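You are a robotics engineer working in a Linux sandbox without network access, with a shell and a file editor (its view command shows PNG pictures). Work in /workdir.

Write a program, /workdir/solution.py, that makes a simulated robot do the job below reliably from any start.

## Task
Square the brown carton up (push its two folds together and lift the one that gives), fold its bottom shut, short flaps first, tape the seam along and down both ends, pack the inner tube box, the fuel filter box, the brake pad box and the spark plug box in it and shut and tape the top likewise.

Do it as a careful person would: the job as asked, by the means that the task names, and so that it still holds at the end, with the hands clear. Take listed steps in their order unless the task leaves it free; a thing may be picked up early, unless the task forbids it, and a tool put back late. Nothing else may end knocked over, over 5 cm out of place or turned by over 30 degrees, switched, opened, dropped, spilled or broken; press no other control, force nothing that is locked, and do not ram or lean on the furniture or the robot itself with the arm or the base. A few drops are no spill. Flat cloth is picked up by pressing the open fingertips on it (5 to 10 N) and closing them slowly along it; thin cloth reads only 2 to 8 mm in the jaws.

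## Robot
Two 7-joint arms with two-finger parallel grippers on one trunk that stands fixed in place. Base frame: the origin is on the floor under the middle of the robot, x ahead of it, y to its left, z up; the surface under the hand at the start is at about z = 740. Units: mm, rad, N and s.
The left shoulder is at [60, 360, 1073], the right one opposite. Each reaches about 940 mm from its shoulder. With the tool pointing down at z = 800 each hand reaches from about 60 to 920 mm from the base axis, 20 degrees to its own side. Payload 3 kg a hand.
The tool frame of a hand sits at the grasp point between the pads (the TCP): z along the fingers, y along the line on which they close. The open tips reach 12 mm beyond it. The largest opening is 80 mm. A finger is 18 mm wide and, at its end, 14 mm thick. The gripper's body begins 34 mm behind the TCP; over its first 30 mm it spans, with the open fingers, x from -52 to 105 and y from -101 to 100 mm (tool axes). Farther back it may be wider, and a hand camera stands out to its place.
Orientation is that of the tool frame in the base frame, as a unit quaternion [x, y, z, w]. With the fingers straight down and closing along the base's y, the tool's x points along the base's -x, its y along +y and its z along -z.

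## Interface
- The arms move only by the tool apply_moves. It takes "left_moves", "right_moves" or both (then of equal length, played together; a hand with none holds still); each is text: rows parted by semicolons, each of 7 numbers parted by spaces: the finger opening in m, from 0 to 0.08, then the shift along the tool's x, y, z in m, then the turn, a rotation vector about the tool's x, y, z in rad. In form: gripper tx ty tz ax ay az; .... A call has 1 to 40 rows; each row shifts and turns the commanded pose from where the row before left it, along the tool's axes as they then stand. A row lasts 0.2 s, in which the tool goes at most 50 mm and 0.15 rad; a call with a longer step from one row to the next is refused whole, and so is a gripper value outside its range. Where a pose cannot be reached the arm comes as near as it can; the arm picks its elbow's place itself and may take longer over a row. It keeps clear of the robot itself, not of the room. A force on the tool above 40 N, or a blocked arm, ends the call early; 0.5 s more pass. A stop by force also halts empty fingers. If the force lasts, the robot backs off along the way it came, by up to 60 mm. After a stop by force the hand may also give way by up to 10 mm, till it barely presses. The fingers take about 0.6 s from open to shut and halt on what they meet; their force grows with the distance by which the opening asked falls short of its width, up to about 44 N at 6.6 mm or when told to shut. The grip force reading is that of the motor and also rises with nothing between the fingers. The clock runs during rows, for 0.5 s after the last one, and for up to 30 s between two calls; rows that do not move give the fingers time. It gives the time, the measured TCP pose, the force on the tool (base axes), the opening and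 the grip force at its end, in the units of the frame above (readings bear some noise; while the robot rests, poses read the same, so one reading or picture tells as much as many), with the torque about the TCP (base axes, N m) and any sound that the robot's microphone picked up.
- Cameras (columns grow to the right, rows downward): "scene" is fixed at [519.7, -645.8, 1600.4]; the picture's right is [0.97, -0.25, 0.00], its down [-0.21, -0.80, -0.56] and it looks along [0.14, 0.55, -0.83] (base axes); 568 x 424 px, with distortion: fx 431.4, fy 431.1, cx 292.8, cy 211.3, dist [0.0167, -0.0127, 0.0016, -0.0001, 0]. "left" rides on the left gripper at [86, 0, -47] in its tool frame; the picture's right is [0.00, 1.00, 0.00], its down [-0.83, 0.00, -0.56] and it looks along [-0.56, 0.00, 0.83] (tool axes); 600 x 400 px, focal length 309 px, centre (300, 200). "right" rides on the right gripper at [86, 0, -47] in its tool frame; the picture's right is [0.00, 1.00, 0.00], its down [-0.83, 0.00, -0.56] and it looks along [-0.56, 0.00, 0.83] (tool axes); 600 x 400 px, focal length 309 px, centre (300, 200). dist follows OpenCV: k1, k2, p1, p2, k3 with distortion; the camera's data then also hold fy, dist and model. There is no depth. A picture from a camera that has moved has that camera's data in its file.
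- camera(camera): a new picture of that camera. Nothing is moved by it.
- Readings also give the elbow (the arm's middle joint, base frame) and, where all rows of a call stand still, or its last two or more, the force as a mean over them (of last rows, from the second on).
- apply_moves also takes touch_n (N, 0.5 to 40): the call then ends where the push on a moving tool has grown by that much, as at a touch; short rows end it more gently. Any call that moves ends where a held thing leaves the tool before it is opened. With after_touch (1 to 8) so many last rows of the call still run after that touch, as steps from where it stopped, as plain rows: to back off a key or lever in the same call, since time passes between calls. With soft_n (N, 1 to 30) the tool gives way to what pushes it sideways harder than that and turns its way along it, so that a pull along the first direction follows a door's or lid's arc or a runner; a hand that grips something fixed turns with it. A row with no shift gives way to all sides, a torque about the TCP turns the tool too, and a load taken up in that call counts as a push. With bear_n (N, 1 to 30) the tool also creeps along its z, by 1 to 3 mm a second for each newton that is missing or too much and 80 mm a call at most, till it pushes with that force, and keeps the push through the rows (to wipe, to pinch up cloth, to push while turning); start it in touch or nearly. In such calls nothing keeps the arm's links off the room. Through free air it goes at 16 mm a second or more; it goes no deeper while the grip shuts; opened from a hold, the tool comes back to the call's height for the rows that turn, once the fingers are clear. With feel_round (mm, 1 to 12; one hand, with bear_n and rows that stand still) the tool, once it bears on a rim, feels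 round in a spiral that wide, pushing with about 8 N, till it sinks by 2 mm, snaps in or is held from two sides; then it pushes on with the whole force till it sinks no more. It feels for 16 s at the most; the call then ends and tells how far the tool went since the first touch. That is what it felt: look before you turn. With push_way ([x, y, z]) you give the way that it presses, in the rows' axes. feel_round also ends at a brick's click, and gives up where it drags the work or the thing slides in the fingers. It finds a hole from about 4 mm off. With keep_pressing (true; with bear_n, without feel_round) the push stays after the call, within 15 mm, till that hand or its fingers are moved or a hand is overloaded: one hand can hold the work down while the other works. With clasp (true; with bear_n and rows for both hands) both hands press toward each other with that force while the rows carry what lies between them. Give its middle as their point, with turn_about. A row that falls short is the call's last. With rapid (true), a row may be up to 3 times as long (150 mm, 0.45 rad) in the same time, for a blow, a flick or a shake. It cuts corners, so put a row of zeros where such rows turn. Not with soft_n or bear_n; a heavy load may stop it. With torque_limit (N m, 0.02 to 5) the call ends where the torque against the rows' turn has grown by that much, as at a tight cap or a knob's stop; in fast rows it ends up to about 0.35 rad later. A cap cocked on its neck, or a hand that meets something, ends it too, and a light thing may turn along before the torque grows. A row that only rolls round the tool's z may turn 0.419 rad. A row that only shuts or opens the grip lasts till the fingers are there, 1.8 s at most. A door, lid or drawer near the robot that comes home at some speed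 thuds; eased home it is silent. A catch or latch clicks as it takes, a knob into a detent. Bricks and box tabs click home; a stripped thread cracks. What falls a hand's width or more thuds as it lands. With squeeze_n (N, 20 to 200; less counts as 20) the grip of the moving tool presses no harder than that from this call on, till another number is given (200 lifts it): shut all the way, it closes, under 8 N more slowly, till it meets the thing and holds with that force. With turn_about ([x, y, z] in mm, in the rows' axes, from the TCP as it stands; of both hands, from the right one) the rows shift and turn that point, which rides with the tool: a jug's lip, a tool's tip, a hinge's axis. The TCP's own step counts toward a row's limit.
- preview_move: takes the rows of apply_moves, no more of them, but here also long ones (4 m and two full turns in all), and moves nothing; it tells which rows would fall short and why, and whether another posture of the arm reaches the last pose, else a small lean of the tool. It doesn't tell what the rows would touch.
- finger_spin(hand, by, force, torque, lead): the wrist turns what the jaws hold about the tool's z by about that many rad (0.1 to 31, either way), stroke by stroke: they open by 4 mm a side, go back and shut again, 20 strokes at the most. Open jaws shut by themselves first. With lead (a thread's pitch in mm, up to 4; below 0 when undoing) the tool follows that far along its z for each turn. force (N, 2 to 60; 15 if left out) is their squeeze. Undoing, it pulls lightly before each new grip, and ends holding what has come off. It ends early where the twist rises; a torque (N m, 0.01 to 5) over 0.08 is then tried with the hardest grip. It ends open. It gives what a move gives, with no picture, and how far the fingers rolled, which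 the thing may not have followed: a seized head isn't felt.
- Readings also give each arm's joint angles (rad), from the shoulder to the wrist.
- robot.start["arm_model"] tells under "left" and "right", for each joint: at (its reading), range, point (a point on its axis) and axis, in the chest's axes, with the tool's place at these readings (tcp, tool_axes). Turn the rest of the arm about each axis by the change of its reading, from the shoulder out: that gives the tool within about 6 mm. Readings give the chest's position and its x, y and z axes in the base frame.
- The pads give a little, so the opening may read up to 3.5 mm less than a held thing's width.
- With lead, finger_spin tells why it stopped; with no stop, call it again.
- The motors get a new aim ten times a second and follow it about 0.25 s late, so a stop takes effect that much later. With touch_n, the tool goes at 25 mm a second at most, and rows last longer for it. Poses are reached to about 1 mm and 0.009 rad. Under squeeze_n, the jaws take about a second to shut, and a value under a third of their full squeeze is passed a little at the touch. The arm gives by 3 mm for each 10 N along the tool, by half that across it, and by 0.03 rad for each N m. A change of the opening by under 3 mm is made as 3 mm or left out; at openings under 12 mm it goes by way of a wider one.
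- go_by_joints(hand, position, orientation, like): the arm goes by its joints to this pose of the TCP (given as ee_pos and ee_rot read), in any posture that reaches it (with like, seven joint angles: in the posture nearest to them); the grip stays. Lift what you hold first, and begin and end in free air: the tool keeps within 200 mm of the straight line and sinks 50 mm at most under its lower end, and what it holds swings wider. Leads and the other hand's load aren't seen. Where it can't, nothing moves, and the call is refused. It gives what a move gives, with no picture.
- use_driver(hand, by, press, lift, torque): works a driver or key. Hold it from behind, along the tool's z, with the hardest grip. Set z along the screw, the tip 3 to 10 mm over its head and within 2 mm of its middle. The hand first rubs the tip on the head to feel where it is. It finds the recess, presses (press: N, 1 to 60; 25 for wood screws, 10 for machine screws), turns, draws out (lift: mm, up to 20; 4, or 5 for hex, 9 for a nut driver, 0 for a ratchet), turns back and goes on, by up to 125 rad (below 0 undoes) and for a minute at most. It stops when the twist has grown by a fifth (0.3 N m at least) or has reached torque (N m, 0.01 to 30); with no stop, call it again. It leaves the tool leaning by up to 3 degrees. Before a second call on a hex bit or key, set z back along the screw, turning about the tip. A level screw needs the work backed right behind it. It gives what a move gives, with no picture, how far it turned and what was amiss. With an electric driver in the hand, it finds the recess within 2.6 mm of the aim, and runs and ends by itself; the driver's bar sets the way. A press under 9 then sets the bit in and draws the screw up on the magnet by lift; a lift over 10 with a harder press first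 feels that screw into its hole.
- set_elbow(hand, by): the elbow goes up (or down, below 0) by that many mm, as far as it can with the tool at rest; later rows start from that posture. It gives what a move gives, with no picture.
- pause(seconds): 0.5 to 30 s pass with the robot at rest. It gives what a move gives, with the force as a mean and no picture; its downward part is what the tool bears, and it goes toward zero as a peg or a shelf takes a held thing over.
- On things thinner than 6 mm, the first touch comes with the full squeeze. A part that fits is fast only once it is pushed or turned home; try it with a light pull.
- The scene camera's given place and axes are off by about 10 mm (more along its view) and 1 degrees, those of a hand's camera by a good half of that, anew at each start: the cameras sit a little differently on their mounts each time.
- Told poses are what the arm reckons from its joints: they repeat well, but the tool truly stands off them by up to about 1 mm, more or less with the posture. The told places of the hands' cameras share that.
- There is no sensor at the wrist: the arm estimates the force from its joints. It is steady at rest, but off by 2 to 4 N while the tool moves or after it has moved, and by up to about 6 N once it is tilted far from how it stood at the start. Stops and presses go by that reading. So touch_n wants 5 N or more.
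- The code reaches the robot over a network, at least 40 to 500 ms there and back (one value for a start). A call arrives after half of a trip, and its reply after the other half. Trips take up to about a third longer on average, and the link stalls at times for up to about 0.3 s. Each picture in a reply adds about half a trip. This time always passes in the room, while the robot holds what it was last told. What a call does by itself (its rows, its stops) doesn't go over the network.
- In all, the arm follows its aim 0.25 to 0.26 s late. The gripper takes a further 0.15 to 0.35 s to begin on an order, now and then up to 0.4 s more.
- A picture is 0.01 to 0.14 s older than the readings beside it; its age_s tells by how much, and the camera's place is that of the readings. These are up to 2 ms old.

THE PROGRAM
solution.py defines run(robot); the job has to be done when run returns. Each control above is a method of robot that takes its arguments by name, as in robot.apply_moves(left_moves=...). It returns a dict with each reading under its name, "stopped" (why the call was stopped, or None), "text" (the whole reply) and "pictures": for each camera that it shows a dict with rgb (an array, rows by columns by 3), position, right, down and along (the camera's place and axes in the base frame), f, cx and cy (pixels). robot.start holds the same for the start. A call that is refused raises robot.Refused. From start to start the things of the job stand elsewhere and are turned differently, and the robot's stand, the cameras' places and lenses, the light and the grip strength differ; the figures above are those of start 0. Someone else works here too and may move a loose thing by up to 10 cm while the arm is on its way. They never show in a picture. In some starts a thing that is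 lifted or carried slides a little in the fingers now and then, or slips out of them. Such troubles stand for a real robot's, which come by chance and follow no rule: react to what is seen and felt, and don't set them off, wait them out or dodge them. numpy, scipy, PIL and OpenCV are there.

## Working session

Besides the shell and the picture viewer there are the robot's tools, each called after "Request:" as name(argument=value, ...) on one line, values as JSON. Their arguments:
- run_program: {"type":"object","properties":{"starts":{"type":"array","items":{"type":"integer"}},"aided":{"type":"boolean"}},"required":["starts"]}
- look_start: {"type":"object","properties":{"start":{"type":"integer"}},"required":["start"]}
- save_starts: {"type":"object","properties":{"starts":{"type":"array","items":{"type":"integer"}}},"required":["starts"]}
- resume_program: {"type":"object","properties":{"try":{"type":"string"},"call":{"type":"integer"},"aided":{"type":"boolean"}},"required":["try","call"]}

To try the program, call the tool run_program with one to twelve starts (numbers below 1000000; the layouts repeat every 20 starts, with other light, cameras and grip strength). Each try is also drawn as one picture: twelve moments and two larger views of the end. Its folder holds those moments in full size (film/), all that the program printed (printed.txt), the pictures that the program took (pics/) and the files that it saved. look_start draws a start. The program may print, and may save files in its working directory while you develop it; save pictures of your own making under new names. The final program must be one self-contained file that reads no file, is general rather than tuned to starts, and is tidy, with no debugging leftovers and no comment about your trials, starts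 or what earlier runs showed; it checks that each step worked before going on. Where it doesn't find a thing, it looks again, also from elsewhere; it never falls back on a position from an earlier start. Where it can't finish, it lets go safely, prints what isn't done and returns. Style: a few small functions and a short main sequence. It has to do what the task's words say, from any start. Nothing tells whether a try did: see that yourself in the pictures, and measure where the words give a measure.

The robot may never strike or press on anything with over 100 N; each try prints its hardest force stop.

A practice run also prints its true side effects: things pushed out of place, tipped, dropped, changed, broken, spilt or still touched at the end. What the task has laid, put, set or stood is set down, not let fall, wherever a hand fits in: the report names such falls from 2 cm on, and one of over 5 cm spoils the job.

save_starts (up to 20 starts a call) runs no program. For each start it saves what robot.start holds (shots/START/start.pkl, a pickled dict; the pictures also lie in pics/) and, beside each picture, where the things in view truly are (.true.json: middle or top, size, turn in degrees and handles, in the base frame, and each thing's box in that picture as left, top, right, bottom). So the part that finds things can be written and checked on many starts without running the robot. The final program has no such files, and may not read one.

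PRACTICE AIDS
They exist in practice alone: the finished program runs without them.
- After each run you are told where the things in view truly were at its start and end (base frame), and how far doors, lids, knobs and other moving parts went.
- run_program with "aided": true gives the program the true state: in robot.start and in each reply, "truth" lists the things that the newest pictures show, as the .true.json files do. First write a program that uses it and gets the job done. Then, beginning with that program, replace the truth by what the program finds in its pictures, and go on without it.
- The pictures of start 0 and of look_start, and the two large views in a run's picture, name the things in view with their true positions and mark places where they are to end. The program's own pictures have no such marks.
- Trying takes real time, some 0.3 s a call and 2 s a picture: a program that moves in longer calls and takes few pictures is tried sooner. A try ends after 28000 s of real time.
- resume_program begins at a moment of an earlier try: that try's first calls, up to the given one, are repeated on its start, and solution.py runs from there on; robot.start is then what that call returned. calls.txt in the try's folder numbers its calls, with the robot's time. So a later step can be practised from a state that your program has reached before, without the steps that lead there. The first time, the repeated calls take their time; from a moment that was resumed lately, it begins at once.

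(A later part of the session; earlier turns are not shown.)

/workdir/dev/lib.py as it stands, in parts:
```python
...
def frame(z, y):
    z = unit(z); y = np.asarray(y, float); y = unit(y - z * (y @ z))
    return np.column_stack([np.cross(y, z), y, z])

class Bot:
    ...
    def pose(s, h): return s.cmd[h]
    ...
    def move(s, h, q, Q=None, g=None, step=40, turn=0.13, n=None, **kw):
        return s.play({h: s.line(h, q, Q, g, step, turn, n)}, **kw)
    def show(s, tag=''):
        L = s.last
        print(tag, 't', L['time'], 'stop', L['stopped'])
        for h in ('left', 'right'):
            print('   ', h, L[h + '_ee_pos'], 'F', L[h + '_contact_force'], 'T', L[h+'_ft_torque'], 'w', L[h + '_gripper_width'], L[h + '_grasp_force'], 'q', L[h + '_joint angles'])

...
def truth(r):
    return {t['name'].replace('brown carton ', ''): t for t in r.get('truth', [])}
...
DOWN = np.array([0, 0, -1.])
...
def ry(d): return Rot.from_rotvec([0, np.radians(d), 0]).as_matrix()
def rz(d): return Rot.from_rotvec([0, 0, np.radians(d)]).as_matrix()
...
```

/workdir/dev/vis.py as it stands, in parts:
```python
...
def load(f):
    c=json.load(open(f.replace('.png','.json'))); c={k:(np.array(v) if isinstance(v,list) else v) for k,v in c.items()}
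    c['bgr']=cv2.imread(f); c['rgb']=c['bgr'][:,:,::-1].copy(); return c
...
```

```bash
cd /workdir && ls && cat dev/lib.py && cat dev/e1.py && ls runs
```

```text
dev
last.sh
mont.py
pics
runs
shots
solution.py
start0
v
import numpy as np, cv2, pickle
from scipy.spatial.transform import Rotation as Rot

def unit(v):
    v = np.asarray(v, float)
    return v / np.linalg.norm(v)

def frame(z, y):
    z = unit(z); y = np.asarray(y, float); y = unit(y - z * (y @ z))
    return np.column_stack([np.cross(y, z), y, z])

class Bot:
    def __init__(s, robot):
        s.r = robot; s.last = robot.start
        s.grip = {h: robot.start[h + '_gripper_width'] for h in ('left', 'right')}
        s.cmd = {h: s.meas(h) for h in ('left', 'right')}
    def pose(s, h): return s.cmd[h]
    def force(s, h): return np.array(s.last[h + '_contact_force'])
    def meas(s, h):
        return np.array(s.last[h + '_ee_pos'], float), Rot.from_quat(s.last[h + '_ee_rot']).as_matrix()
    def rows(s, h, pts):
        p, R = s.pose(h); out = []
        for q, Q, g in pts:
            t = R.T @ (q - p) / 1000; a = Rot.from_matrix(R.T @ Q).as_rotvec()
            out.append(' '.join('%.6f' % v for v in (min(g, 80) / 1000, *t, *a)))
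            p, R = q, Q
        return '; '.join(out)
    def line(s, h, q, Q=None, g=None, step=40, turn=0.13, n=None):
        p, R = s.pose(h); q = p if q is None else np.array(q, float); Q = R if Q is None else Q
        g = s.grip[h] if g is None else g
        a = Rot.from_matrix(R.T @ Q).as_rotvec()
        if n is None: n = max(1, int(np.ceil(max(np.linalg.norm(q - p) / step, np.linalg.norm(a) / turn))))
        return [(p + (q - p) * k / n, R @ Rot.from_rotvec(a * k / n).as_matrix(), g) for k in range(1, n + 1)]
    def play(s, paths, **kw):
        n = max(len(v) for v in paths.values())
        paths = {h: v + [v[-1]] * (n - len(v)) for h, v in paths.items()}
        for i in range(0, n, 40):
            s.last = s.r.apply_moves(**{h + '_moves': s.rows(h, v[i:i + 40]) for h, v in paths.items()}, **kw)
            for h, v in paths.items(): s.cmd[h] = v[i:i + 40][-1][:2]
            if s.last['stopped'] or 'bear_n' in kw or 'soft_n' in kw:
                for h in paths: s.cmd[h] = s.meas(h)
            if s.last['stopped']: break
        for h, v in paths.items(): s.grip[h] = v[-1][2]
        return s.last
    def move(s, h, q, Q=None, g=None, step=40, turn=0.13, n=None, **kw):
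        return s.play({h: s.line(h, q, Q, g, step, turn, n)}, **kw)
    def show(s, tag=''):
        L = s.last
        print(tag, 't', L['time'], 'stop', L['stopped'])
        for h in ('left', 'right'):
            print('   ', h, L[h + '_ee_pos'], 'F', L[h + '_contact_force'], 'T', L[h+'_ft_torque'], 'w', L[h + '_gripper_width'], L[h + '_grasp_force'], 'q', L[h + '_joint angles'])

CAM_P = np.array([86., 0, -47])
CAM_R = np.column_stack([[0, 1, 0], unit([-0.8275, 0, -0.5615]), unit([-0.5615, 0, 0.8275])])
def cam_pose(eye, at, right):
    """tool pose for a camera at eye that looks at a point"""
    a = unit(np.array(at, float) - eye); r = np.array(right, float); r = unit(r - a * (r @ a))
    C = np.column_stack([r, np.cross(a, r), a]); R = C @ CAM_R.T
    return np.array(eye, float) - R @ CAM_P, R

def truth(r):
    return {t['name'].replace('brown carton ', ''): t for t in r.get('truth', [])}
def state(b, tag='', cam=None):
    r = b.r.camera(camera=cam) if cam else b.last
    T = truth(r); L = b.last
    s = ' '.join('%s=%g' % (''.join(w[0] for w in n.split()), t['now']) for n, t in sorted(T.items()) if 'now' in t)
    c = T.get('brown carton')
    print('%s t=%.1f %s | %s | %s' % (tag, L['time'], (L['stopped'] or '')[:110], s, (c['centre'], c['yaw'], c['tilt']) if c else ''))
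    print('     L', L['left_ee_pos'], L['left_contact_force'], L['left_gripper_width'], ' R', L['right_ee_pos'], L['right_contact_force'], L['right_gripper_width'])
    return T
def both(b, lp, rp, lR=None, rR=None, lg=None, rg=None, step=40, n=None, **kw):
    n = n or max(len(b.line('left', lp, lR, lg, step)), len(b.line('right', rp, rR, rg, step)))
    return b.play({'left': b.line('left', lp, lR, lg, n=n), 'right': b.line('right', rp, rR, rg, n=n)}, **kw)
DOWN = np.array([0, 0, -1.])
def carton_frame(T):
    c = T['brown carton']; a = np.radians(c['yaw'] + 90)
    Rz = Rot.from_rotvec([0, 0, a]).as_matrix()
    o = np.array([c['centre'][0], c['centre'][1], 740.])
    return o, Rz
def rx(d): return Rot.from_rotvec([np.radians(d), 0, 0]).as_matrix()
def ry(d): return Rot.from_rotvec([0, np.radians(d), 0]).as_matrix()
def rz(d): return Rot.from_rotvec([0, 0, np.radians(d)]).as_matrix()
def brief(b, tag):
    T = truth(b.last); L = b.last; c = T.get('brown carton', {})
    print(tag, (L['stopped'] or '')[:30], 'lw', T.get('left wall', {}).get('now'), 'tilt', c.get('tilt'), c.get('centre'), 'FL', L['left_contact_force'], 'FR', L['right_contact_force'])
    return T
def run(robot):
    b = Bot(robot)
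    RL = frame(DOWN, [1,0,0]); RR = frame(DOWN, [-1,0,0])
    o, C = np.array([570.,-105,740]), np.eye(3)
    W = lambda *p: o + C @ np.array(p, float)
    def poses(be, ga, tl, tr, pre=0):
        be, ga = np.radians([be, ga]); off = 3.5*np.sin((be+ga)/2) - pre
        A = W(0, -105+210*np.cos(be)+off, 4+210*np.sin(be)); Cc = W(0, -105-150*np.cos(ga)-off, 4+150*np.sin(ga))
        QL, QR = C@rx(-tl)@RL, C@rx(tr)@RR
        return A - QL@[-9,0,8], Cc - QR@[-9,0,8], QL, QR
    b.cmd['left'], b.cmd['right'] = [(poses(67.5,67.5,30,30)[i], poses(67.5,67.5,30,30)[i+2]) for i in (0,1)]
    for be, ga, tl, tr in ((55,65,30,25),(45,65,30,20),(35,70,33,15),(25,75,35,10),(18,78,35,10)):
        both(b, *poses(be, ga, tl, tr), step=8)
        brief(b, 'roll %d %d'%(be,ga))
    for k in range(3):
        b.move('left', b.pose('left')[0]+[0,8,0], n=4); brief(b, 'left off')
    b.move('left', b.pose('left')[0]+[0,30,100]); brief(b, 'left off')
    for k in range(3):
        b.move('right', b.pose('right')[0]+[0,-10,0], n=4); brief(b, 'right off')
    b.move('right', b.pose('right')[0]+[0,-30,100]); brief(b, 'right off')
    state(b, 'free', 'scene')
002_start0
003_start0
004_start0
005_start0
006_start0
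007_start7
008_start7
009_start7
010_start7
011_start7
```

```bash
cd /workdir && cat dev/vis.py dev/kin.py dev/k1.py mont.py last.sh; cat shots/0/pics/000_scene.true.json | head -150
```

```text
import json, cv2, numpy as np
def load(f):
    c=json.load(open(f.replace('.png','.json'))); c={k:(np.array(v) if isinstance(v,list) else v) for k,v in c.items()}
    c['bgr']=cv2.imread(f); c['rgb']=c['bgr'][:,:,::-1].copy(); return c
def proj(c,P):
    d=np.asarray(P,float)-c['position']; z=d@c['along']; x=d@c['right']/z; y=d@c['down']/z
    if 'dist' in c:
        k1,k2,p1,p2,k3=c['dist']; r2=x*x+y*y; k=1+k1*r2+k2*r2*r2+k3*r2**3
        x,y=x*k+2*p1*x*y+p2*(r2+2*x*x), y*k+p1*(r2+2*y*y)+2*p2*x*y
    return np.stack([c['cx']+c['f']*x,c['cy']+c.get('fy',c['f'])*y],-1)
def ortho(c,o,ex,ey,xr,yr,s=3,grid=10):
    xs=np.arange(xr[0],xr[1],1/s); ys=np.arange(yr[1],yr[0],-1/s)
    P=np.array(o,float)+xs[None,:,None]*np.array(ex,float)+ys[:,None,None]*np.array(ey,float)
    uv=proj(c,P).astype(np.float32)
    im=cv2.remap(c['bgr'],uv[...,0]-0.5,uv[...,1]-0.5,cv2.INTER_CUBIC)
    if grid:
        ov=im.copy()
        for x in range(int(np.ceil(xr[0]/grid)*grid),int(xr[1]),grid):
            u=int((x-xr[0])*s); cv2.line(ov,(u,0),(u,im.shape[0]),(255,255,255) if x%(grid*5) else (0,255,255),1)
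        for y in range(int(np.ceil(yr[0]/grid)*grid),int(yr[1]),grid):
            v=int((yr[1]-y)*s); cv2.line(ov,(0,v),(im.shape[1],v),(255,255,255) if y%(grid*5) else (0,255,255),1)
        im=cv2.addWeighted(im,0.75,ov,0.25,0)
        for x in range(int(np.ceil(xr[0]/grid)*grid),int(xr[1]),grid):
            if x%(grid*5)==0: cv2.putText(im,str(x),(int((x-xr[0])*s),12),0,0.45,(0,255,255),1)
        for y in range(int(np.ceil(yr[0]/grid)*grid),int(yr[1]),grid):
            if y%(grid*5)==0: cv2.putText(im,str(y),(0,int((yr[1]-y)*s)),0,0.45,(0,255,255),1)
    return im
import numpy as np, pickle
from scipy.spatial.transform import Rotation as Rot
def skew(a): return np.array([[0,-a[2],a[1]],[a[2],0,-a[0]],[-a[1],a[0],0]])
class Arm:
    def __init__(s, start, h):
        m = start['arm_model'][h]; c = np.array(start['chest position'])
        s.at = np.array(m['at']); s.lo, s.hi = np.array(m['range']).T
        s.pt = np.array(m['point']) + c; s.ax = np.array(m['axis']); s.ax /= np.linalg.norm(s.ax, axis=1)[:, None]
        s.tcp = np.array(m['tcp']) + c; s.R0 = Rot.from_matrix(np.array(m['tool_axes']).T).as_matrix()
        s.K = [skew(a) for a in s.ax]; s.K2 = [k @ k for k in s.K]
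    def fk(s, q):
        R = np.eye(3); t = np.zeros(3); P = np.empty((7, 3)); A = np.empty((7, 3))
        for i in range(7):
            P[i] = R @ s.pt[i] + t; A[i] = R @ s.ax[i]
            d = q[i] - s.at[i]; Q = np.eye(3) + np.sin(d) * s.K[i] + (1 - np.cos(d)) * s.K2[i]
            t = t + R @ (s.pt[i] - Q @ s.pt[i]); R = R @ Q
        return R @ s.tcp + t, R @ s.R0, P, A
    def ik(s, p, R, q, rest=None, it=60, pull=0.0):
        q = np.array(q, float)
        for k in range(it):
            x, X, P, A = s.fk(q)
            e = np.r_[(p - x) / 300, Rot.from_matrix(R @ X.T).as_rotvec()]
            if np.abs(e).max() < 3e-4 and (pull == 0 or k > it // 2): break
            J = np.vstack([np.cross(A, x - P).T / 300, A.T])
            Ji = J.T @ np.linalg.inv(J @ J.T + 1e-3 * np.eye(6))
            d = Ji @ e
            if pull and k < it // 2:
                u = (2 * q - s.lo - s.hi) / (s.hi - s.lo)
                g = -pull * u ** 5 + (0 if rest is None else 0.05 * (rest - q))
                d += g - Ji @ (J @ g)
            d *= min(1, 0.4 / np.abs(d).max()); q = np.clip(q + d, s.lo, s.hi)
        return q, np.abs(e).max()
    def margin(s, q): return np.minimum(q - s.lo, s.hi - q).min()
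def arms(n=0):
    d = pickle.load(open(f'/workdir/shots/{n}/start.pkl', 'rb'))
    return {h: Arm(d, h) for h in ('left', 'right')}
exec(open('/workdir/dev/lib.py').read()); exec(open('/workdir/dev/kin.py').read())
np.set_printoptions(precision=2, suppress=True, linewidth=200)
A = arms(); a = A['right']
print(a.fk([-0.593, 0.806, 0.169, 1.302, 0.054, 1.124, -2.07])[0], 'expect 720 -667.2 900.6')
ROLLER = np.array([141.5,-50.5,0]); GRIP = np.array([-48,-17,0.])
def gun_R(d, psi):
    Z = np.array([0,0,1.]); psi = np.radians(psi)
    x = -np.cos(psi)*Z - np.sin(psi)*d; y = -np.cos(psi)*d + np.sin(psi)*Z
    return np.column_stack([x, y, np.cross(x, y)])
def tool(d, psi, roller, G):
    Rg = gun_R(d, psi); return roller + Rg @ (GRIP - ROLLER), Rg @ G
rng = np.random.default_rng(0)
for cam in (1, -1):
  for tilt in (0, 25):
    G = ry(-tilt) @ frame(DOWN, [0, cam, 0])
    for yaw in (90, 120, 150, 180):
        d = np.array([np.cos(np.radians(yaw)), np.sin(np.radians(yaw)), 0])
        out = []
        for c, top in (((600,-230),932), ((600,-230),857), ((500,-200),857), ((680,-300),932)):
            c = np.array([*c, top], float)
            path = [(-120,-45,-20),(-120,0,-10),(-108,12,0),(0,12,25),(108,12,50),(120,0,60),(120,-45,65),(120,-45,30)]
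            best = None
            for k in range(12):
                q = rng.uniform(a.lo, a.hi) * [0.4,0.5,0.4,1,1,1,1]; ms = []; qs = []
                for s_, z, psi in path:
                    q1, e = a.ik(*tool(d, psi, c + s_*d + [0,0,z], G), q, pull=0.5, it=40)
                    if e > 5e-3 or (ms and np.abs(q1-q).max() > 1.2): ms = [-1]; break
                    q = q1; qs.append(q); ms.append(min(a.margin(q), (a.fk(q)[2][3][2]-900)/300))
                if best is None or min(ms) > best[0]: best = (min(ms), qs)
            out.append(best)
        print('cam', cam, 'tilt', tilt, 'yaw', yaw, ['%.2f' % o[0] for o in out], out[0][1][0] if out[0][1] else '', out[0][1][-2] if out[0][0] > -1 else '')
import sys, cv2, numpy as np
def mont(files, out, cols=2, scale=1.0, label=True):
    ims=[]
    for f in files:
        im=cv2.imread(f)
        if scale!=1: im=cv2.resize(im,None,fx=scale,fy=scale,interpolation=cv2.INTER_AREA if scale<1 else cv2.INTER_CUBIC)
        if label: cv2.putText(im,'/'.join(f.split('/')[-3:])[-34:],(3,12),0,0.4,(0,255,255),1)
        ims.append(im)
    h=max(i.shape[0] for i in ims); w=max(i.shape[1] for i in ims)
    rows=(len(ims)+cols-1)//cols
    M=np.zeros((rows*h,cols*w,3),np.uint8)
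    for k,i in enumerate(ims):
        M[(k//cols)*h:(k//cols)*h+i.shape[0],(k%cols)*w:(k%cols)*w+i.shape[1]]=i
    cv2.imwrite(out,M)
if __name__=='__main__':
    mont(sys.argv[4:],sys.argv[1],int(sys.argv[2]),float(sys.argv[3]))
#!/bin/bash
R=$(ls -d /workdir/runs/* | tail -1); echo $R; cut -c1-${W:-260} $R/printed.txt
{"time_s": 0.0, "things": [{"name": "brown carton", "centre": [620.0, -205.0, 742.0], "size": [210.0, 111.0, 4.0], "yaw": -90.0, "tilt": 0, "foot_top_z": [740.0, 743.0]}, {"name": "inner tube box", "centre": [756.0, -29.0, 762.0], "size": [105.0, 50.0, 44.0], "yaw": 101.0, "tilt": 0, "foot_top_z": [740.0, 784.0], "box": [301, 165, 340, 214]}, {"name": "brown carton inside", "top": [570.0, -205.0, 818.0], "size": [198.0, 138.0], "yaw": -90.0}, {"name": "fuel filter box", "centre": [791.0, 84.0, 760.0], "size": [75.0, 42.0, 40.0], "yaw": -21.0, "tilt": 0, "foot_top_z": [740.0, 780.0], "box": [305, 141, 336, 166]}, {"name": "brake pad box", "centre": [574.0, 94.0, 751.0], "size": [80.0, 52.0, 22.0], "yaw": 46.0, "tilt": 0, "foot_top_z": [740.0, 762.0], "box": [219, 150, 254, 184]}, {"name": "spark plug box", "centre": [586.0, -43.0, 753.0], "size": [88.0, 28.0, 26.0], "yaw": 57.0, "tilt": 0, "foot_top_z": [740.0, 766.0], "box": [238, 190, 264, 228]}, {"name": "brown carton front bottom flap", "centre": [526.0, -205.0, 742.0], "handles": [[496.0, -171.0, 742.0]], "moves": "turns", "axis": [0.0, 1.0, 0.0], "pivot": [564.0, -205.0, 742.0], "now": 0.0, "shut_open": [90.0, 0.0], "box": [214, 240, 259, 299]}, {"name": "brown carton left bottom flap", "centre": [530.0, -175.0, 748.0], "handles": [[500.0, -199.0, 749.0]], "moves": "turns", "axis": [0.0, -1.0, 0.03], "pivot": [568.0, -175.0, 748.0], "now": 0.0, "shut_open": [90.0, 0.0], "box": [215, 233, 261, 296]},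 {"name": "brown carton back bottom flap", "centre": [526.0, -355.0, 751.0], "handles": [[496.0, -389.0, 751.0]], "moves": "turns", "axis": [0.0, -1.0, 0.0], "pivot": [564.0, -355.0, 751.0], "now": 0.0, "shut_open": [90.0, 0.0], "box": [223, 291, 280, 403]}, {"name": "brown carton right bottom flap", "centre": [530.0, -385.0, 744.0], "handles": [[500.0, -361.0, 744.0]], "moves": "turns", "axis": [0.0, 1.0, -0.03], "pivot": [568.0, -385.0, 744.0], "now": -0.0, "shut_open": [90.0, 0.0], "box": [243, 393, 280, 403]}, {"name": "brown carton left wall", "centre": [620.0, -175.0, 748.0], "moves": "turns", "axis": [-1.0, 0.0, 0.0], "pivot": [620.0, -250.0, 749.0], "now": 2.0, "shut_open": [90.0, 0.0], "box": [248, 223, 309, 290]}, {"name": "brown carton back wall", "centre": [620.0, -355.0, 751.0], "moves": "turns", "axis": [-1.0, 0.0, 0.0], "pivot": [620.0, -460.0, 749.0], "now": 178.0, "shut_open": [90.0, 0.0], "box": [259, 279, 341, 396]}, {"name": "brown carton right wall", "centre": [620.0, -385.0, 744.0], "moves": "turns", "axis": [-1.0, 0.0, 0.0], "pivot": [620.0, -310.0, 743.0], "now": 2.0, "shut_open": [90.0, 0.0], "box": [284, 381, 337, 396]}, {"name": "brown carton left top flap", "centre": [710.0, -175.0, 748.0], "handles": [[740.0, -175.0, 748.0]], "moves": "turns", "axis": [0.0, 1.0, -0.03], "pivot": [672.0, -175.0, 748.0], "now": 0.0, "shut_open": [90.0, 0.0], "box": [293, 218, 342, 279]}, {"name": "brown carton front top flap", "centre": [714.0, -205.0, 742.0], "handles": [[744.0, -205.0, 742.0]], "moves": "turns", "axis": [0.0, -1.0, 0.0], "pivot": [676.0, -205.0, 742.0], "now": 0.0, "shut_open": [90.0, 0.0], "box": [310, 219, 344, 281]}, {"name": "brown carton back top flap", "centre": [714.0, -355.0, 751.0], "handles": [[744.0, -355.0, 751.0]], "moves": "turns",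 "axis": [0.0, 1.0, 0.0], "pivot": [676.0, -355.0, 751.0], "now": 0.0, "shut_open": [90.0, 0.0], "box": [312, 273, 378, 378]}]}
```

View /workdir/start0/pics/000_scene.png

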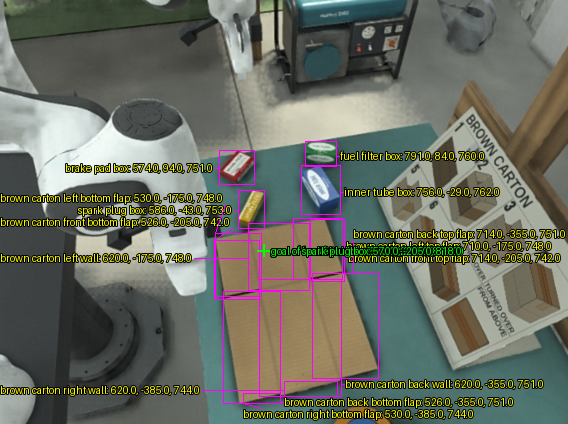

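```bash
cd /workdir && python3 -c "
import json,glob
for n in range(20):
    T={}
    for f in glob.glob(f'shots/{n}/pics/*.true.json'):
        for t in json.load(open(f))['things']: T[t['name']]=t
    g=[t for k,t in T.items() if 'tape' in k]
    c=T.get('brown carton')
    print(n, c['centre'][:2], c['yaw']+90, [(t['name'],t.get('centre'),t.get('yaw'),t.get('handles')) for t in g])
"; ls runs/*/pics | head -80; ls pics
```

```text
0 [620.0, -205.0] 0.0 []
1 [636.0, -125.0] 31.0 [('blue tape gun', [661.0, -525.0, 769.0], 30.0, [[589.0, -587.0, 769.0]])]
2 [527.0, -66.0] -3.0 []
3 [577.0, -319.0] 0.0 []
4 [601.0, -184.0] 5.0 []
runs/002_start0/pics:
000_left.json
000_left.png
000_right.json
000_right.png
000_scene.json
000_scene.png
002_right.json
002_right.png
004_right.json
004_right.png
007_right.json
007_right.png
009_right.json
009_right.png
011_right.json
011_right.png
014_right.json
014_right.png

runs/003_start0/pics:
000_left.json
000_left.png
000_right.json
000_right.png
000_scene.json
000_scene.png
002_right.json
002_right.png
004_right.json
004_right.png
007_right.json
007_right.png
009_right.json
009_right.png
011_right.json
011_right.png
014_right.json
014_right.png
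016_right.json
016_right.png
018_right.json
018_right.png

runs/004_start0/pics:
000_left.json
000_left.png
000_right.json
000_right.png
000_scene.json
000_scene.png
004_right.json
004_right.png
006_right.json
006_right.png
009_right.json
009_right.png
010_left.json
010_left.png
012_right.json
012_right.png
015_right.json
015_right.png
017_right.json
017_right.png

runs/005_start0/pics:
000_left.json
000_left.png
000_right.json
000_right.png
000_scene.json
000_scene.png
002_scene.json
002_scene.png
012_scene.json
012_scene.png
013_right.json
013_right.png
Traceback (most recent call last):
  File "<string>", line 9, in <module>
    print(n, c['centre'][:2], c['yaw']+90, [(t['name'],t.get('centre'),t.get('yaw'),t.get('handles')) for t in g])
             ~^^^^^^^^^^
TypeError: 'NoneType' object is not subscriptable
```

```bash
cd /workdir && python3 -c "
import json,glob
for n in range(20):
    T={}
    for f in glob.glob(f'shots/{n}/pics/*.true.json'):
        for t in json.load(open(f))['things']: T[t['name']]=t
    g=[t for k,t in T.items() if 'tape' in k]
    c=T.get('brown carton')
    print(n, (c['centre'][:2], c['yaw']+90) if c else None, [(t['name'],t.get('centre'),t.get('yaw'),t.get('handles')) for t in g])
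"; cat runs/003_start0/printed.txt | cut -c1-600 | head -30; ls runs/003_start0 runs/003_start0/film
```

```text
0 ([620.0, -205.0], 0.0) []
1 ([636.0, -125.0], 31.0) [('blue tape gun', [661.0, -525.0, 769.0], 30.0, [[589.0, -587.0, 769.0]])]
2 ([527.0, -66.0], -3.0) []
3 ([577.0, -319.0], 0.0) []
4 ([601.0, -184.0], 5.0) []
5 None []
6 ([714.0, -114.0], 3.0) []
7 ([570.0, -105.0], 0.0) [('blue tape gun', [594.0, -486.0, 769.0], 10.0, [[505.0, -519.0, 769.0]])]
8 None [('blue tape gun', [669.0, -520.0, 769.0], 22.0, [[588.0, -571.0, 769.0]])]
9 ([643.0, -219.0], -22.0) [('blue tape gun', [708.0, -596.0, 769.0], -13.0, [[613.0, -592.0, 769.0]])]
10 ([620.0, -205.0], 0.0) []
11 ([638.0, -264.0], -1.0) []
12 ([626.0, -163.0], 2.0) [('blue tape gun', [673.0, -565.0, 769.0], 20.0, [[592.0, -614.0, 769.0]])]
13 ([653.0, -113.0], -14.0) [('blue tape gun', [630.0, -457.0, 769.0], 5.0, [[538.0, -482.0, 769.0]])]
14 ([645.0, -213.0], 12.0) []
15 ([489.0, -167.0], -2.0) [('blue tape gun', [490.0, -554.0, 769.0], 24.0, [[412.0, -608.0, 769.0]])]
16 ([617.0, -190.0], 5.0) []
17 ([626.0, -211.0], -25.0) [('blue tape gun', [677.0, -539.0, 769.0], 32.0, [[606.0, -603.0, 769.0]])]
18 ([615.0, -246.0], -18.0) [('blue tape gun', [602.0, -591.0, 769.0], -2.0, [[508.0, -605.0, 769.0]])]
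19 ([443.0, -140.0], 5.0) []
[ 738.66938521 -590.          969.94624579] [-0.61709128  0.         -0.78689157]
 t 3.1 stop None
    left [608.5, 155.3, 1021.3] F [0.0, 0.2, -0.3] T [-0.06, 0.18, -0.11] w 79.9 0.0 q [0.302, 0.159, 0.058, 1.997, -0.01, 0.986, 0.365]
    right [705.2, -551.6, 970.8] F [0.4, -3.0, 2.0] T [0.26, -0.01, -0.18] w 79.9 0.0 q [-0.197, 1.141, -0.141, 0.492, -0.037, 2.079, -0.304]
[ 777.77348829 -600.          869.56680044] [-0.62487259  0.         -0.78072674]
 t 4.3 stop None
    left [608.4, 155.5, 1021.3] F [-0.2, 0.1, -0.2] T [-0.06, 0.17, -0.1] w 79.9 0.0 q [0.3, 0.161, 0.058, 1.997, -0.01, 0.986, 0.365]
    right [705.2, -551.1, 969.9] F [-1.4, -2.8, 1.3] T [0.25, -0.04, -0.17] w 79.9 0.1 q [-0.195, 1.136, -0.141, 0.504, -0.037, 2.073, -0.304]
[ 720.         -666.69481369  900.01429995] [ 0.          0.18808678 -0.98215241]
 t 8.1 stop None
    left [608.3, 155.5, 1021.5] F [-0.1, 0.9, -0.2] T [-0.03, 0.11, -0.03] w 79.9 0.0 q [0.3, 0.159, 0.058, 1.997, -0.01, 0.986, 0.365]
    right [720.0, -667.2, 900.6] F [0.4, -0.8, 0.1] T [0.07, 0.24, 0.0] w 79.9 0.0 q [-0.593, 0.806, 0.169, 1.302, 0.054, 1.124, -2.07]
[ 725.11057166 -634.64138423  857.963293  ] [ 0.04850798  0.26791409 -0.96222088]
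 t 9.5 stop None
    left [608.1, 155.7, 1021.5] F [-0.4, 1.2, -0.9] T [-0.19, -0.08, -0.06] w 79.9 0.0 q [0.3, 0.161, 0.058, 1.997, -0.01, 0.986, 0.365]
    right [723.9, -635.5, 857.4] F [0.1, -0.4, 0.7] T [0.07, 0.24, -0.14] w 79.9 0.0 q [-0.602, 0.838, 0.208, 1.377, 0.122, 1.023, -2.051]
[ 778.73961816 -600.          899.9764365 ] [-0.61647729  0.         -0.78737269]
 t 12.3 stop None
    left [608.5, 155.7, 1021.3] F [0.0, 1.0, -1.3] T [-0.09, -0.01, 0.04] w 79.9 0.1 q [0.3, 0.159, 0.058, 1.997, -0.01, 0.986, 0.363]
    right [756.5, -613.1, 882.4] F [-0.4, -2.2, 2.5] T [0.31, -0.05, 0.04] w 79.9 0.2 q [-0.279, 1.248, -0.108, 0.513, -0.033, 1.686, -0.963]
[ 732.11379964 -559.70823809  890.59233742] [ 0.02006354 -0.08587233 -0.99610411]
 t 16.9 stop None
    left [608.5, 155.5, 1021.2] F [-0.3, 0.5, -1.6] T [-0.03, -0.08, -0.05] w 79.9 0.0 q [0.3, 0.161, 0.058, 1.997, -0.01, 0.986, 0.365]
    right [732.2, -560.3, 890.7] F [0.8, -0.6, 0.6] T [0.1, 0.15, -0.08] w 79.9 0.1 q [0.124, 0.714, -0.482, 1.604, 0.305, 0.869, 1.11]
[ 745.         -565.47306449  857.86645178] [ 0.         -0.2690004  -0.96314006]
 t 19.0 stop None
    left [608.5, 155.6, 1021.3] F [-0.5, 0.1, -0.5] T [0.12, -0.03, 0.03] w 79.9 0.1 q [0.3, 0.161, 0.058, 1.997, -0.01, 0.986, 0.365]
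    right [744.5, -566.7, 858.0] F [1.1, -1.9, 1.1] T [0.23, 0.13, -0.07] w 79.9 0.1 q [0.216, 0.831, -0.565, 1.576, 0.199, 0.771, 1.251]
[ 783.16814031 -574.77287071  873.50853021] [-0.19227046 -0.1171418  -0.97432534]
 t 21.6 stop None
runs/003_start0:
calls.txt
film
film.png
pics
printed.txt
solution.py

runs/003_start0/film:
00_0s.png
01_0s.png
02_8s.png
03_8s.png
04_8s.png
05_8s.png
06_17s.png
07_17s.png
08_17s.png
09_17s.png
10_22s.png
11_22s.png
```

```bash
cd /workdir && python3 mont.py v/a.png 2 1.0 runs/003_start0/pics/0{02,04,07,09,11,14}_right.png
```

```text
(no output)
```

View /workdir/v/a.png

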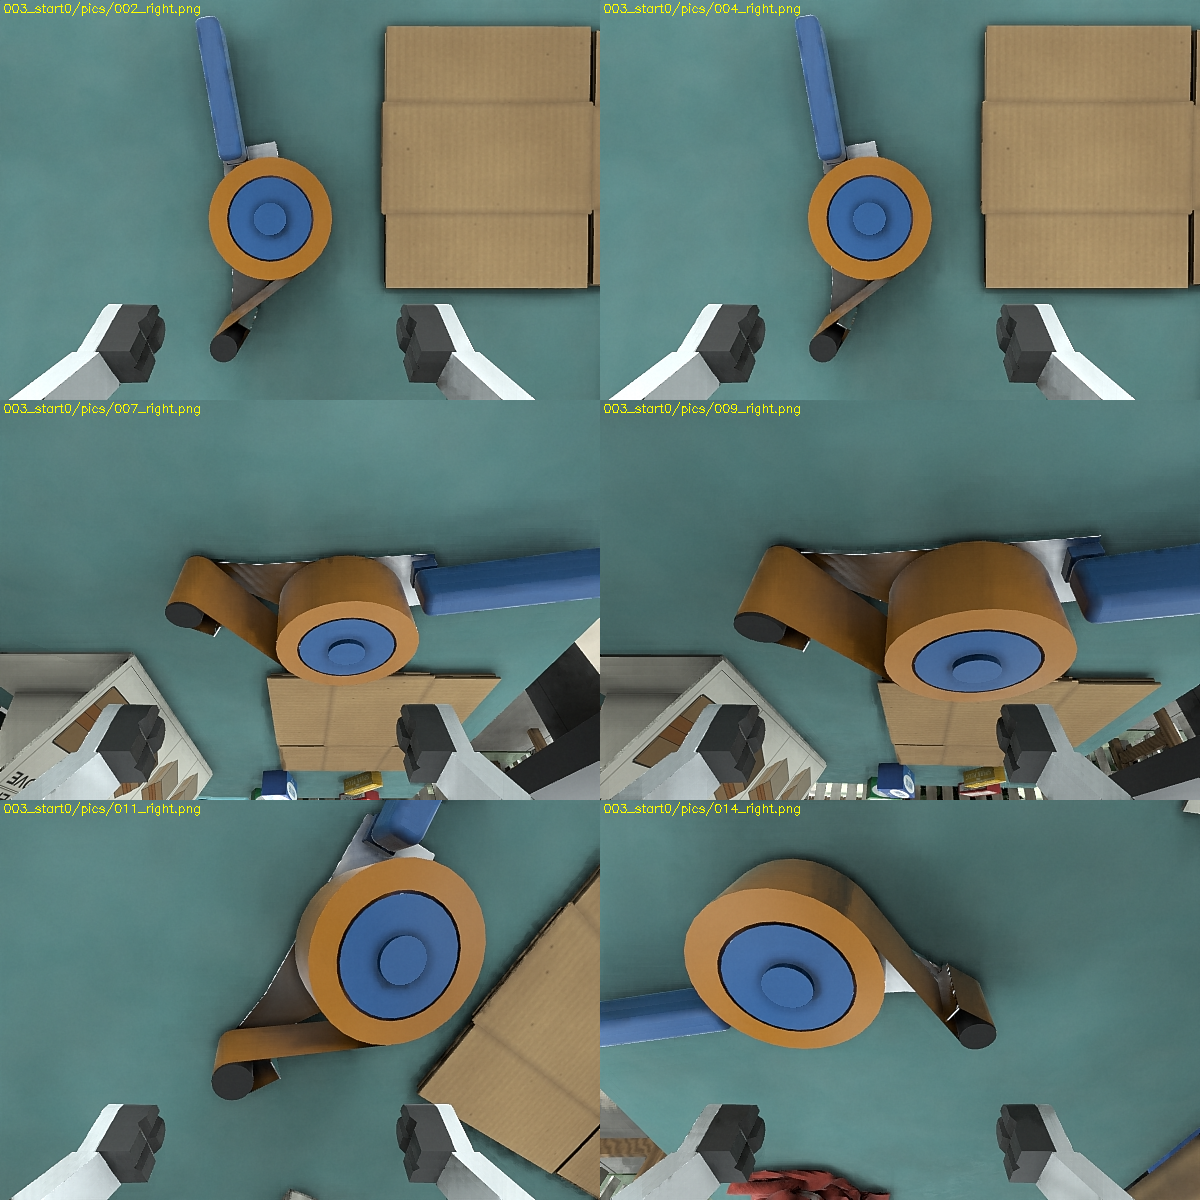

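```bash
cd /workdir && cat > dev/e2.py <<'EOF'
def gun_frame(T):
    g = T['blue tape gun']; return np.array(g['centre'], float), rz(g['yaw'])
def run(robot):
    b = Bot(robot); T = truth(robot.start)
    print(robot.start['arm_model']['right']['range'])
    o, G = gun_frame(T)
    GR = ry(-20) @ frame(DOWN, [0, -1, 0])
    print(GR)
    grip = np.array([-45, -17, -3.])
    P, R = o + G @ grip, G @ GR
    b.move('left', [500, 300, 1000])
    b.move('right', P + [0, 0, 120], R, g=60); b.show('above')
    b.move('right', P, R, step=20); b.show('at')
    b.move('right', None, g=0, n=5); b.show('grip')
    robot.camera(camera='right'); robot.camera(camera='scene')
    for dz in (10, 20, 40, 80):
        b.move('right', b.pose('right')[0] + [0, 0, dz], step=10); b.move('right', None, n=3); b.show('lift')
        print(truth(b.last).get('blue tape gun'))
    r = robot.camera(camera='scene'); print(truth(r).get('blue tape gun'))
    robot.camera(camera='right')
EOF
cat dev/lib.py dev/e2.py > solution.py
```

```text
(no output)
```

Request:
run_program(starts=[7], aided=true)

```text
start 7: the program ran to its end; ended at 25 s after 16 calls; force stops 0; side effects: pc gun is still touched; picture: runs/012_start7/film.png
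truly, at the start (base frame, mm): brown carton middle [570.0, -105.0, 742.0], turned -90.0 degrees; inner tube box middle [735.0, 93.0, 762.0], turned 92.0 degrees; brown carton inside top [520.0, -105.0, 818.0], turned -90.0 degrees; fuel filter box middle [600.0, 110.0, 760.0], turned -1.0 degrees; brake pad box middle [640.0, 206.0, 751.0], turned -86.0 degrees; spark plug box middle [414.0, 139.0, 753.0], turned 104.0 degrees; brown carton back top flap middle [664.0, -255.0, 751.0], turned to 0.0 degrees (shut 90.0, open 0.0); brown carton back wall middle [570.0, -255.0, 751.0], turned to 178.0 degrees (shut 90.0, open 0.0); brown carton front top flap middle [664.0, -105.0, 742.0], turned to 0.0 degrees (shut 90.0, open 0.0); brown carton left top flap middle [660.0, -75.0, 748.0], turned to 0.0 degrees (shut 90.0, open 0.0); brown carton left wall middle [570.0, -75.0, 748.0], turned to 2.0 degrees (shut 90.0, open 0.0); brown carton back bottom flap middle [476.0, -255.0, 751.0], turned to 0.0 degrees (shut 90.0, open 0.0); brown carton front bottom flap middle [476.0, -105.0, 742.0], turned to 0.0 degrees (shut 90.0, open 0.0); brown carton left bottom flap middle [480.0, -75.0, 748.0], turned to 0.0 degrees (shut 90.0, open 0.0); leaflet middle [939.0, -180.0, 873.0], turned -90.0 degrees; blue tape gun middle [594.0, -486.0, 769.0], turned 10.0 degrees
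truly, at the end (base frame, mm): brown carton middle [570.0, -105.0, 742.0], turned -90.0 degrees; inner tube box middle [735.0, 93.0, 762.0], turned 92.0 degrees; brown carton inside top [520.0, -105.0, 818.0], turned -90.0 degrees; fuel filter box middle [600.0, 110.0, 760.0], turned -1.0 degrees; brake pad box middle [640.0, 206.0, 751.0], turned -86.0 degrees; spark plug box middle [414.0, 139.0, 753.0], turned 104.0 degrees; blue tape gun middle [594.0, -485.0, 916.0], turned 10.0 degrees; brown carton back wall middle [570.0, -255.0, 751.0], turned to 178.0 degrees (shut 90.0, open 0.0); brown carton back bottom flap middle [476.0, -255.0, 751.0], turned to 0.0 degrees (shut 90.0, open 0.0); brown carton back top flap middle [664.0, -255.0, 751.0], turned to 0.0 degrees (shut 90.0, open 0.0); brown carton front bottom flap middle [476.0, -105.0, 742.0], turned to 0.0 degrees (shut 90.0, open 0.0)
truly, parts that move: brown carton back top flap turns from 90 (shut) to 0 (open) degrees: 0 at the start, 0 to 0 on the way, 0 at the end; brown carton back wall turns from 90 (shut) to 0 (open) degrees: 178 at the start, 178 to 178 on the way, 178 at the end; brown carton front top flap turns from 90 (shut) to 0 (open) degrees: 0 at the start, 0 to 0 on the way, 0 at the end; brown carton left top flap turns from 90 (shut) to 0 (open) degrees: 0 at the start, 0 to 0 on the way, 0 at the end; brown carton left wall turns from 90 (shut) to 0 (open) degrees: 2 at the start, 2 to 2 on the way, 2 at the end; brown carton back bottom flap turns from 90 (shut) to 0 (open) degrees: 0 at the start, 0 to 0 on the way, 0 at the end; brown carton front bottom flap turns from 90 (shut) to 0 (open) degrees: 0 at the start, 0 to 0 on the way, 0 at the end; brown carton left bottom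 flap turns from 90 (shut) to 0 (open) degrees: 0 at the start, 0 to 0 on the way, 0 at the end
9, -510.4, 766.0] F [0.4, -0.6, 2.3] T [0.06, 0.04, -0.17] w 59.8 0.1 q [-0.302, 0.536, 0.133, 2.276, 1.459, 0.058, 1.319]
grip t 10.7 stop None
    left [499.5, 300.0, 999.8] F [1.6, 4.1, 2.2] T [-0.34, 0.16, -0.1] w 80.1 0.1 q [0.11, -0.216, 0.026, 2.51, 0.007, 0.846, 0.129]
    right [552.5, -510.2, 765.9] F [-2.0, -1.5, 3.1] T [0.26, -0.11, -0.11] w 22.0 20.8 q [-0.302, 0.536, 0.131, 2.278, 1.457, 0.058, 1.321]
lift t 13.7 stop None
    left [499.5, 300.0, 999.7] F [1.9, 4.2, 2.8] T [-0.36, 0.2, -0.1] w 80.1 0.0 q [0.11, -0.216, 0.026, 2.51, 0.007, 0.846, 0.127]
    right [552.6, -509.8, 774.9] F [-0.8, -1.0, -2.3] T [0.01, -0.18, 0.1] w 22.0 20.9 q [-0.283, 0.506, 0.112, 2.3, 1.401, 0.066, 1.382]
{'name': 'blue tape gun', 'centre': [594.0, -486.0, 776.0], 'size': [307.0, 125.0, 58.0], 'yaw': 10.0, 'tilt': 3, 'foot_top_z': [739.0, 812.0], 'handles': [[505.0, -519.0, 780.0]]}
lift t 16.9 stop None
    left [499.5, 300.0, 999.7] F [1.4, 3.8, 2.3] T [-0.38, 0.18, -0.07] w 80.1 0.0 q [0.11, -0.216, 0.026, 2.51, 0.007, 0.846, 0.129]
    right [552.6, -510.7, 796.2] F [-0.7, -1.0, -3.8] T [0.02, 0.15, 0.01] w 22.0 20.4 q [-0.241, 0.44, 0.063, 2.347, 1.288, 0.098, 1.506]
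{'name': 'blue tape gun', 'centre': [594.0, -486.0, 796.0], 'size': [307.0, 125.0, 58.0], 'yaw': 10.0, 'tilt': 4, 'foot_top_z': [757.0, 835.0], 'handles': [[505.0, -519.0, 802.0]]}
lift t 19.9 stop None
    left [499.5, 299.9, 999.7] F [1.4, 4.0, 2.0] T [-0.37, 0.2, -0.03] w 80.1 0.0 q [0.11, -0.216, 0.026, 2.51, 0.007, 0.846, 0.129]
    right [552.4, -511.1, 835.4] F [-0.7, -1.4, -2.9] T [0.1, 0.25, 0.02] w 22.0 20.8 q [-0.155, 0.321, -0.042, 2.421, 1.08, 0.152, 1.721]
{'name': 'blue tape gun', 'centre': [594.0, -487.0, 836.0], 'size': [307.0, 125.0, 58.0], 'yaw': 10.0, 'tilt': 4, 'foot_top_z': [797.0, 874.0], 'handles': [[505.0, -520.0, 842.0]]}
lift t 24.5 stop None
    left [499.5, 300.0, 999.7] F [1.1, 4.0, 1.4] T [-0.32, 0.19, 0.07] w 80.1 0.2 q [0.11, -0.216, 0.026, 2.51, 0.007, 0.846, 0.129]
    right [552.5, -509.7, 915.3] F [0.4, -0.1, -2.2] T [-0.14, 0.31, 0.04] w 22.0 21.2 q [0.276, 0.106, -0.525, 2.501, 0.707, 0.293, 2.073]
{'name': 'blue tape gun', 'centre': [594.0, -485.0, 916.0], 'size': [307.0, 125.0, 58.0], 'yaw': 10.0, 'tilt': 4, 'foot_top_z': [877.0, 954.0], 'handles': [[505.0, -518.0, 922.0]]}
{'name': 'blue tape gun', 'centre': [594.0, -485.0, 916.0], 'size': [307.0, 125.0, 58.0], 'yaw': 10.0, 'tilt': 4, 'foot_top_z': [877.0, 954.0], 'handles': [[505.0, -518.0, 922.0]]}
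```

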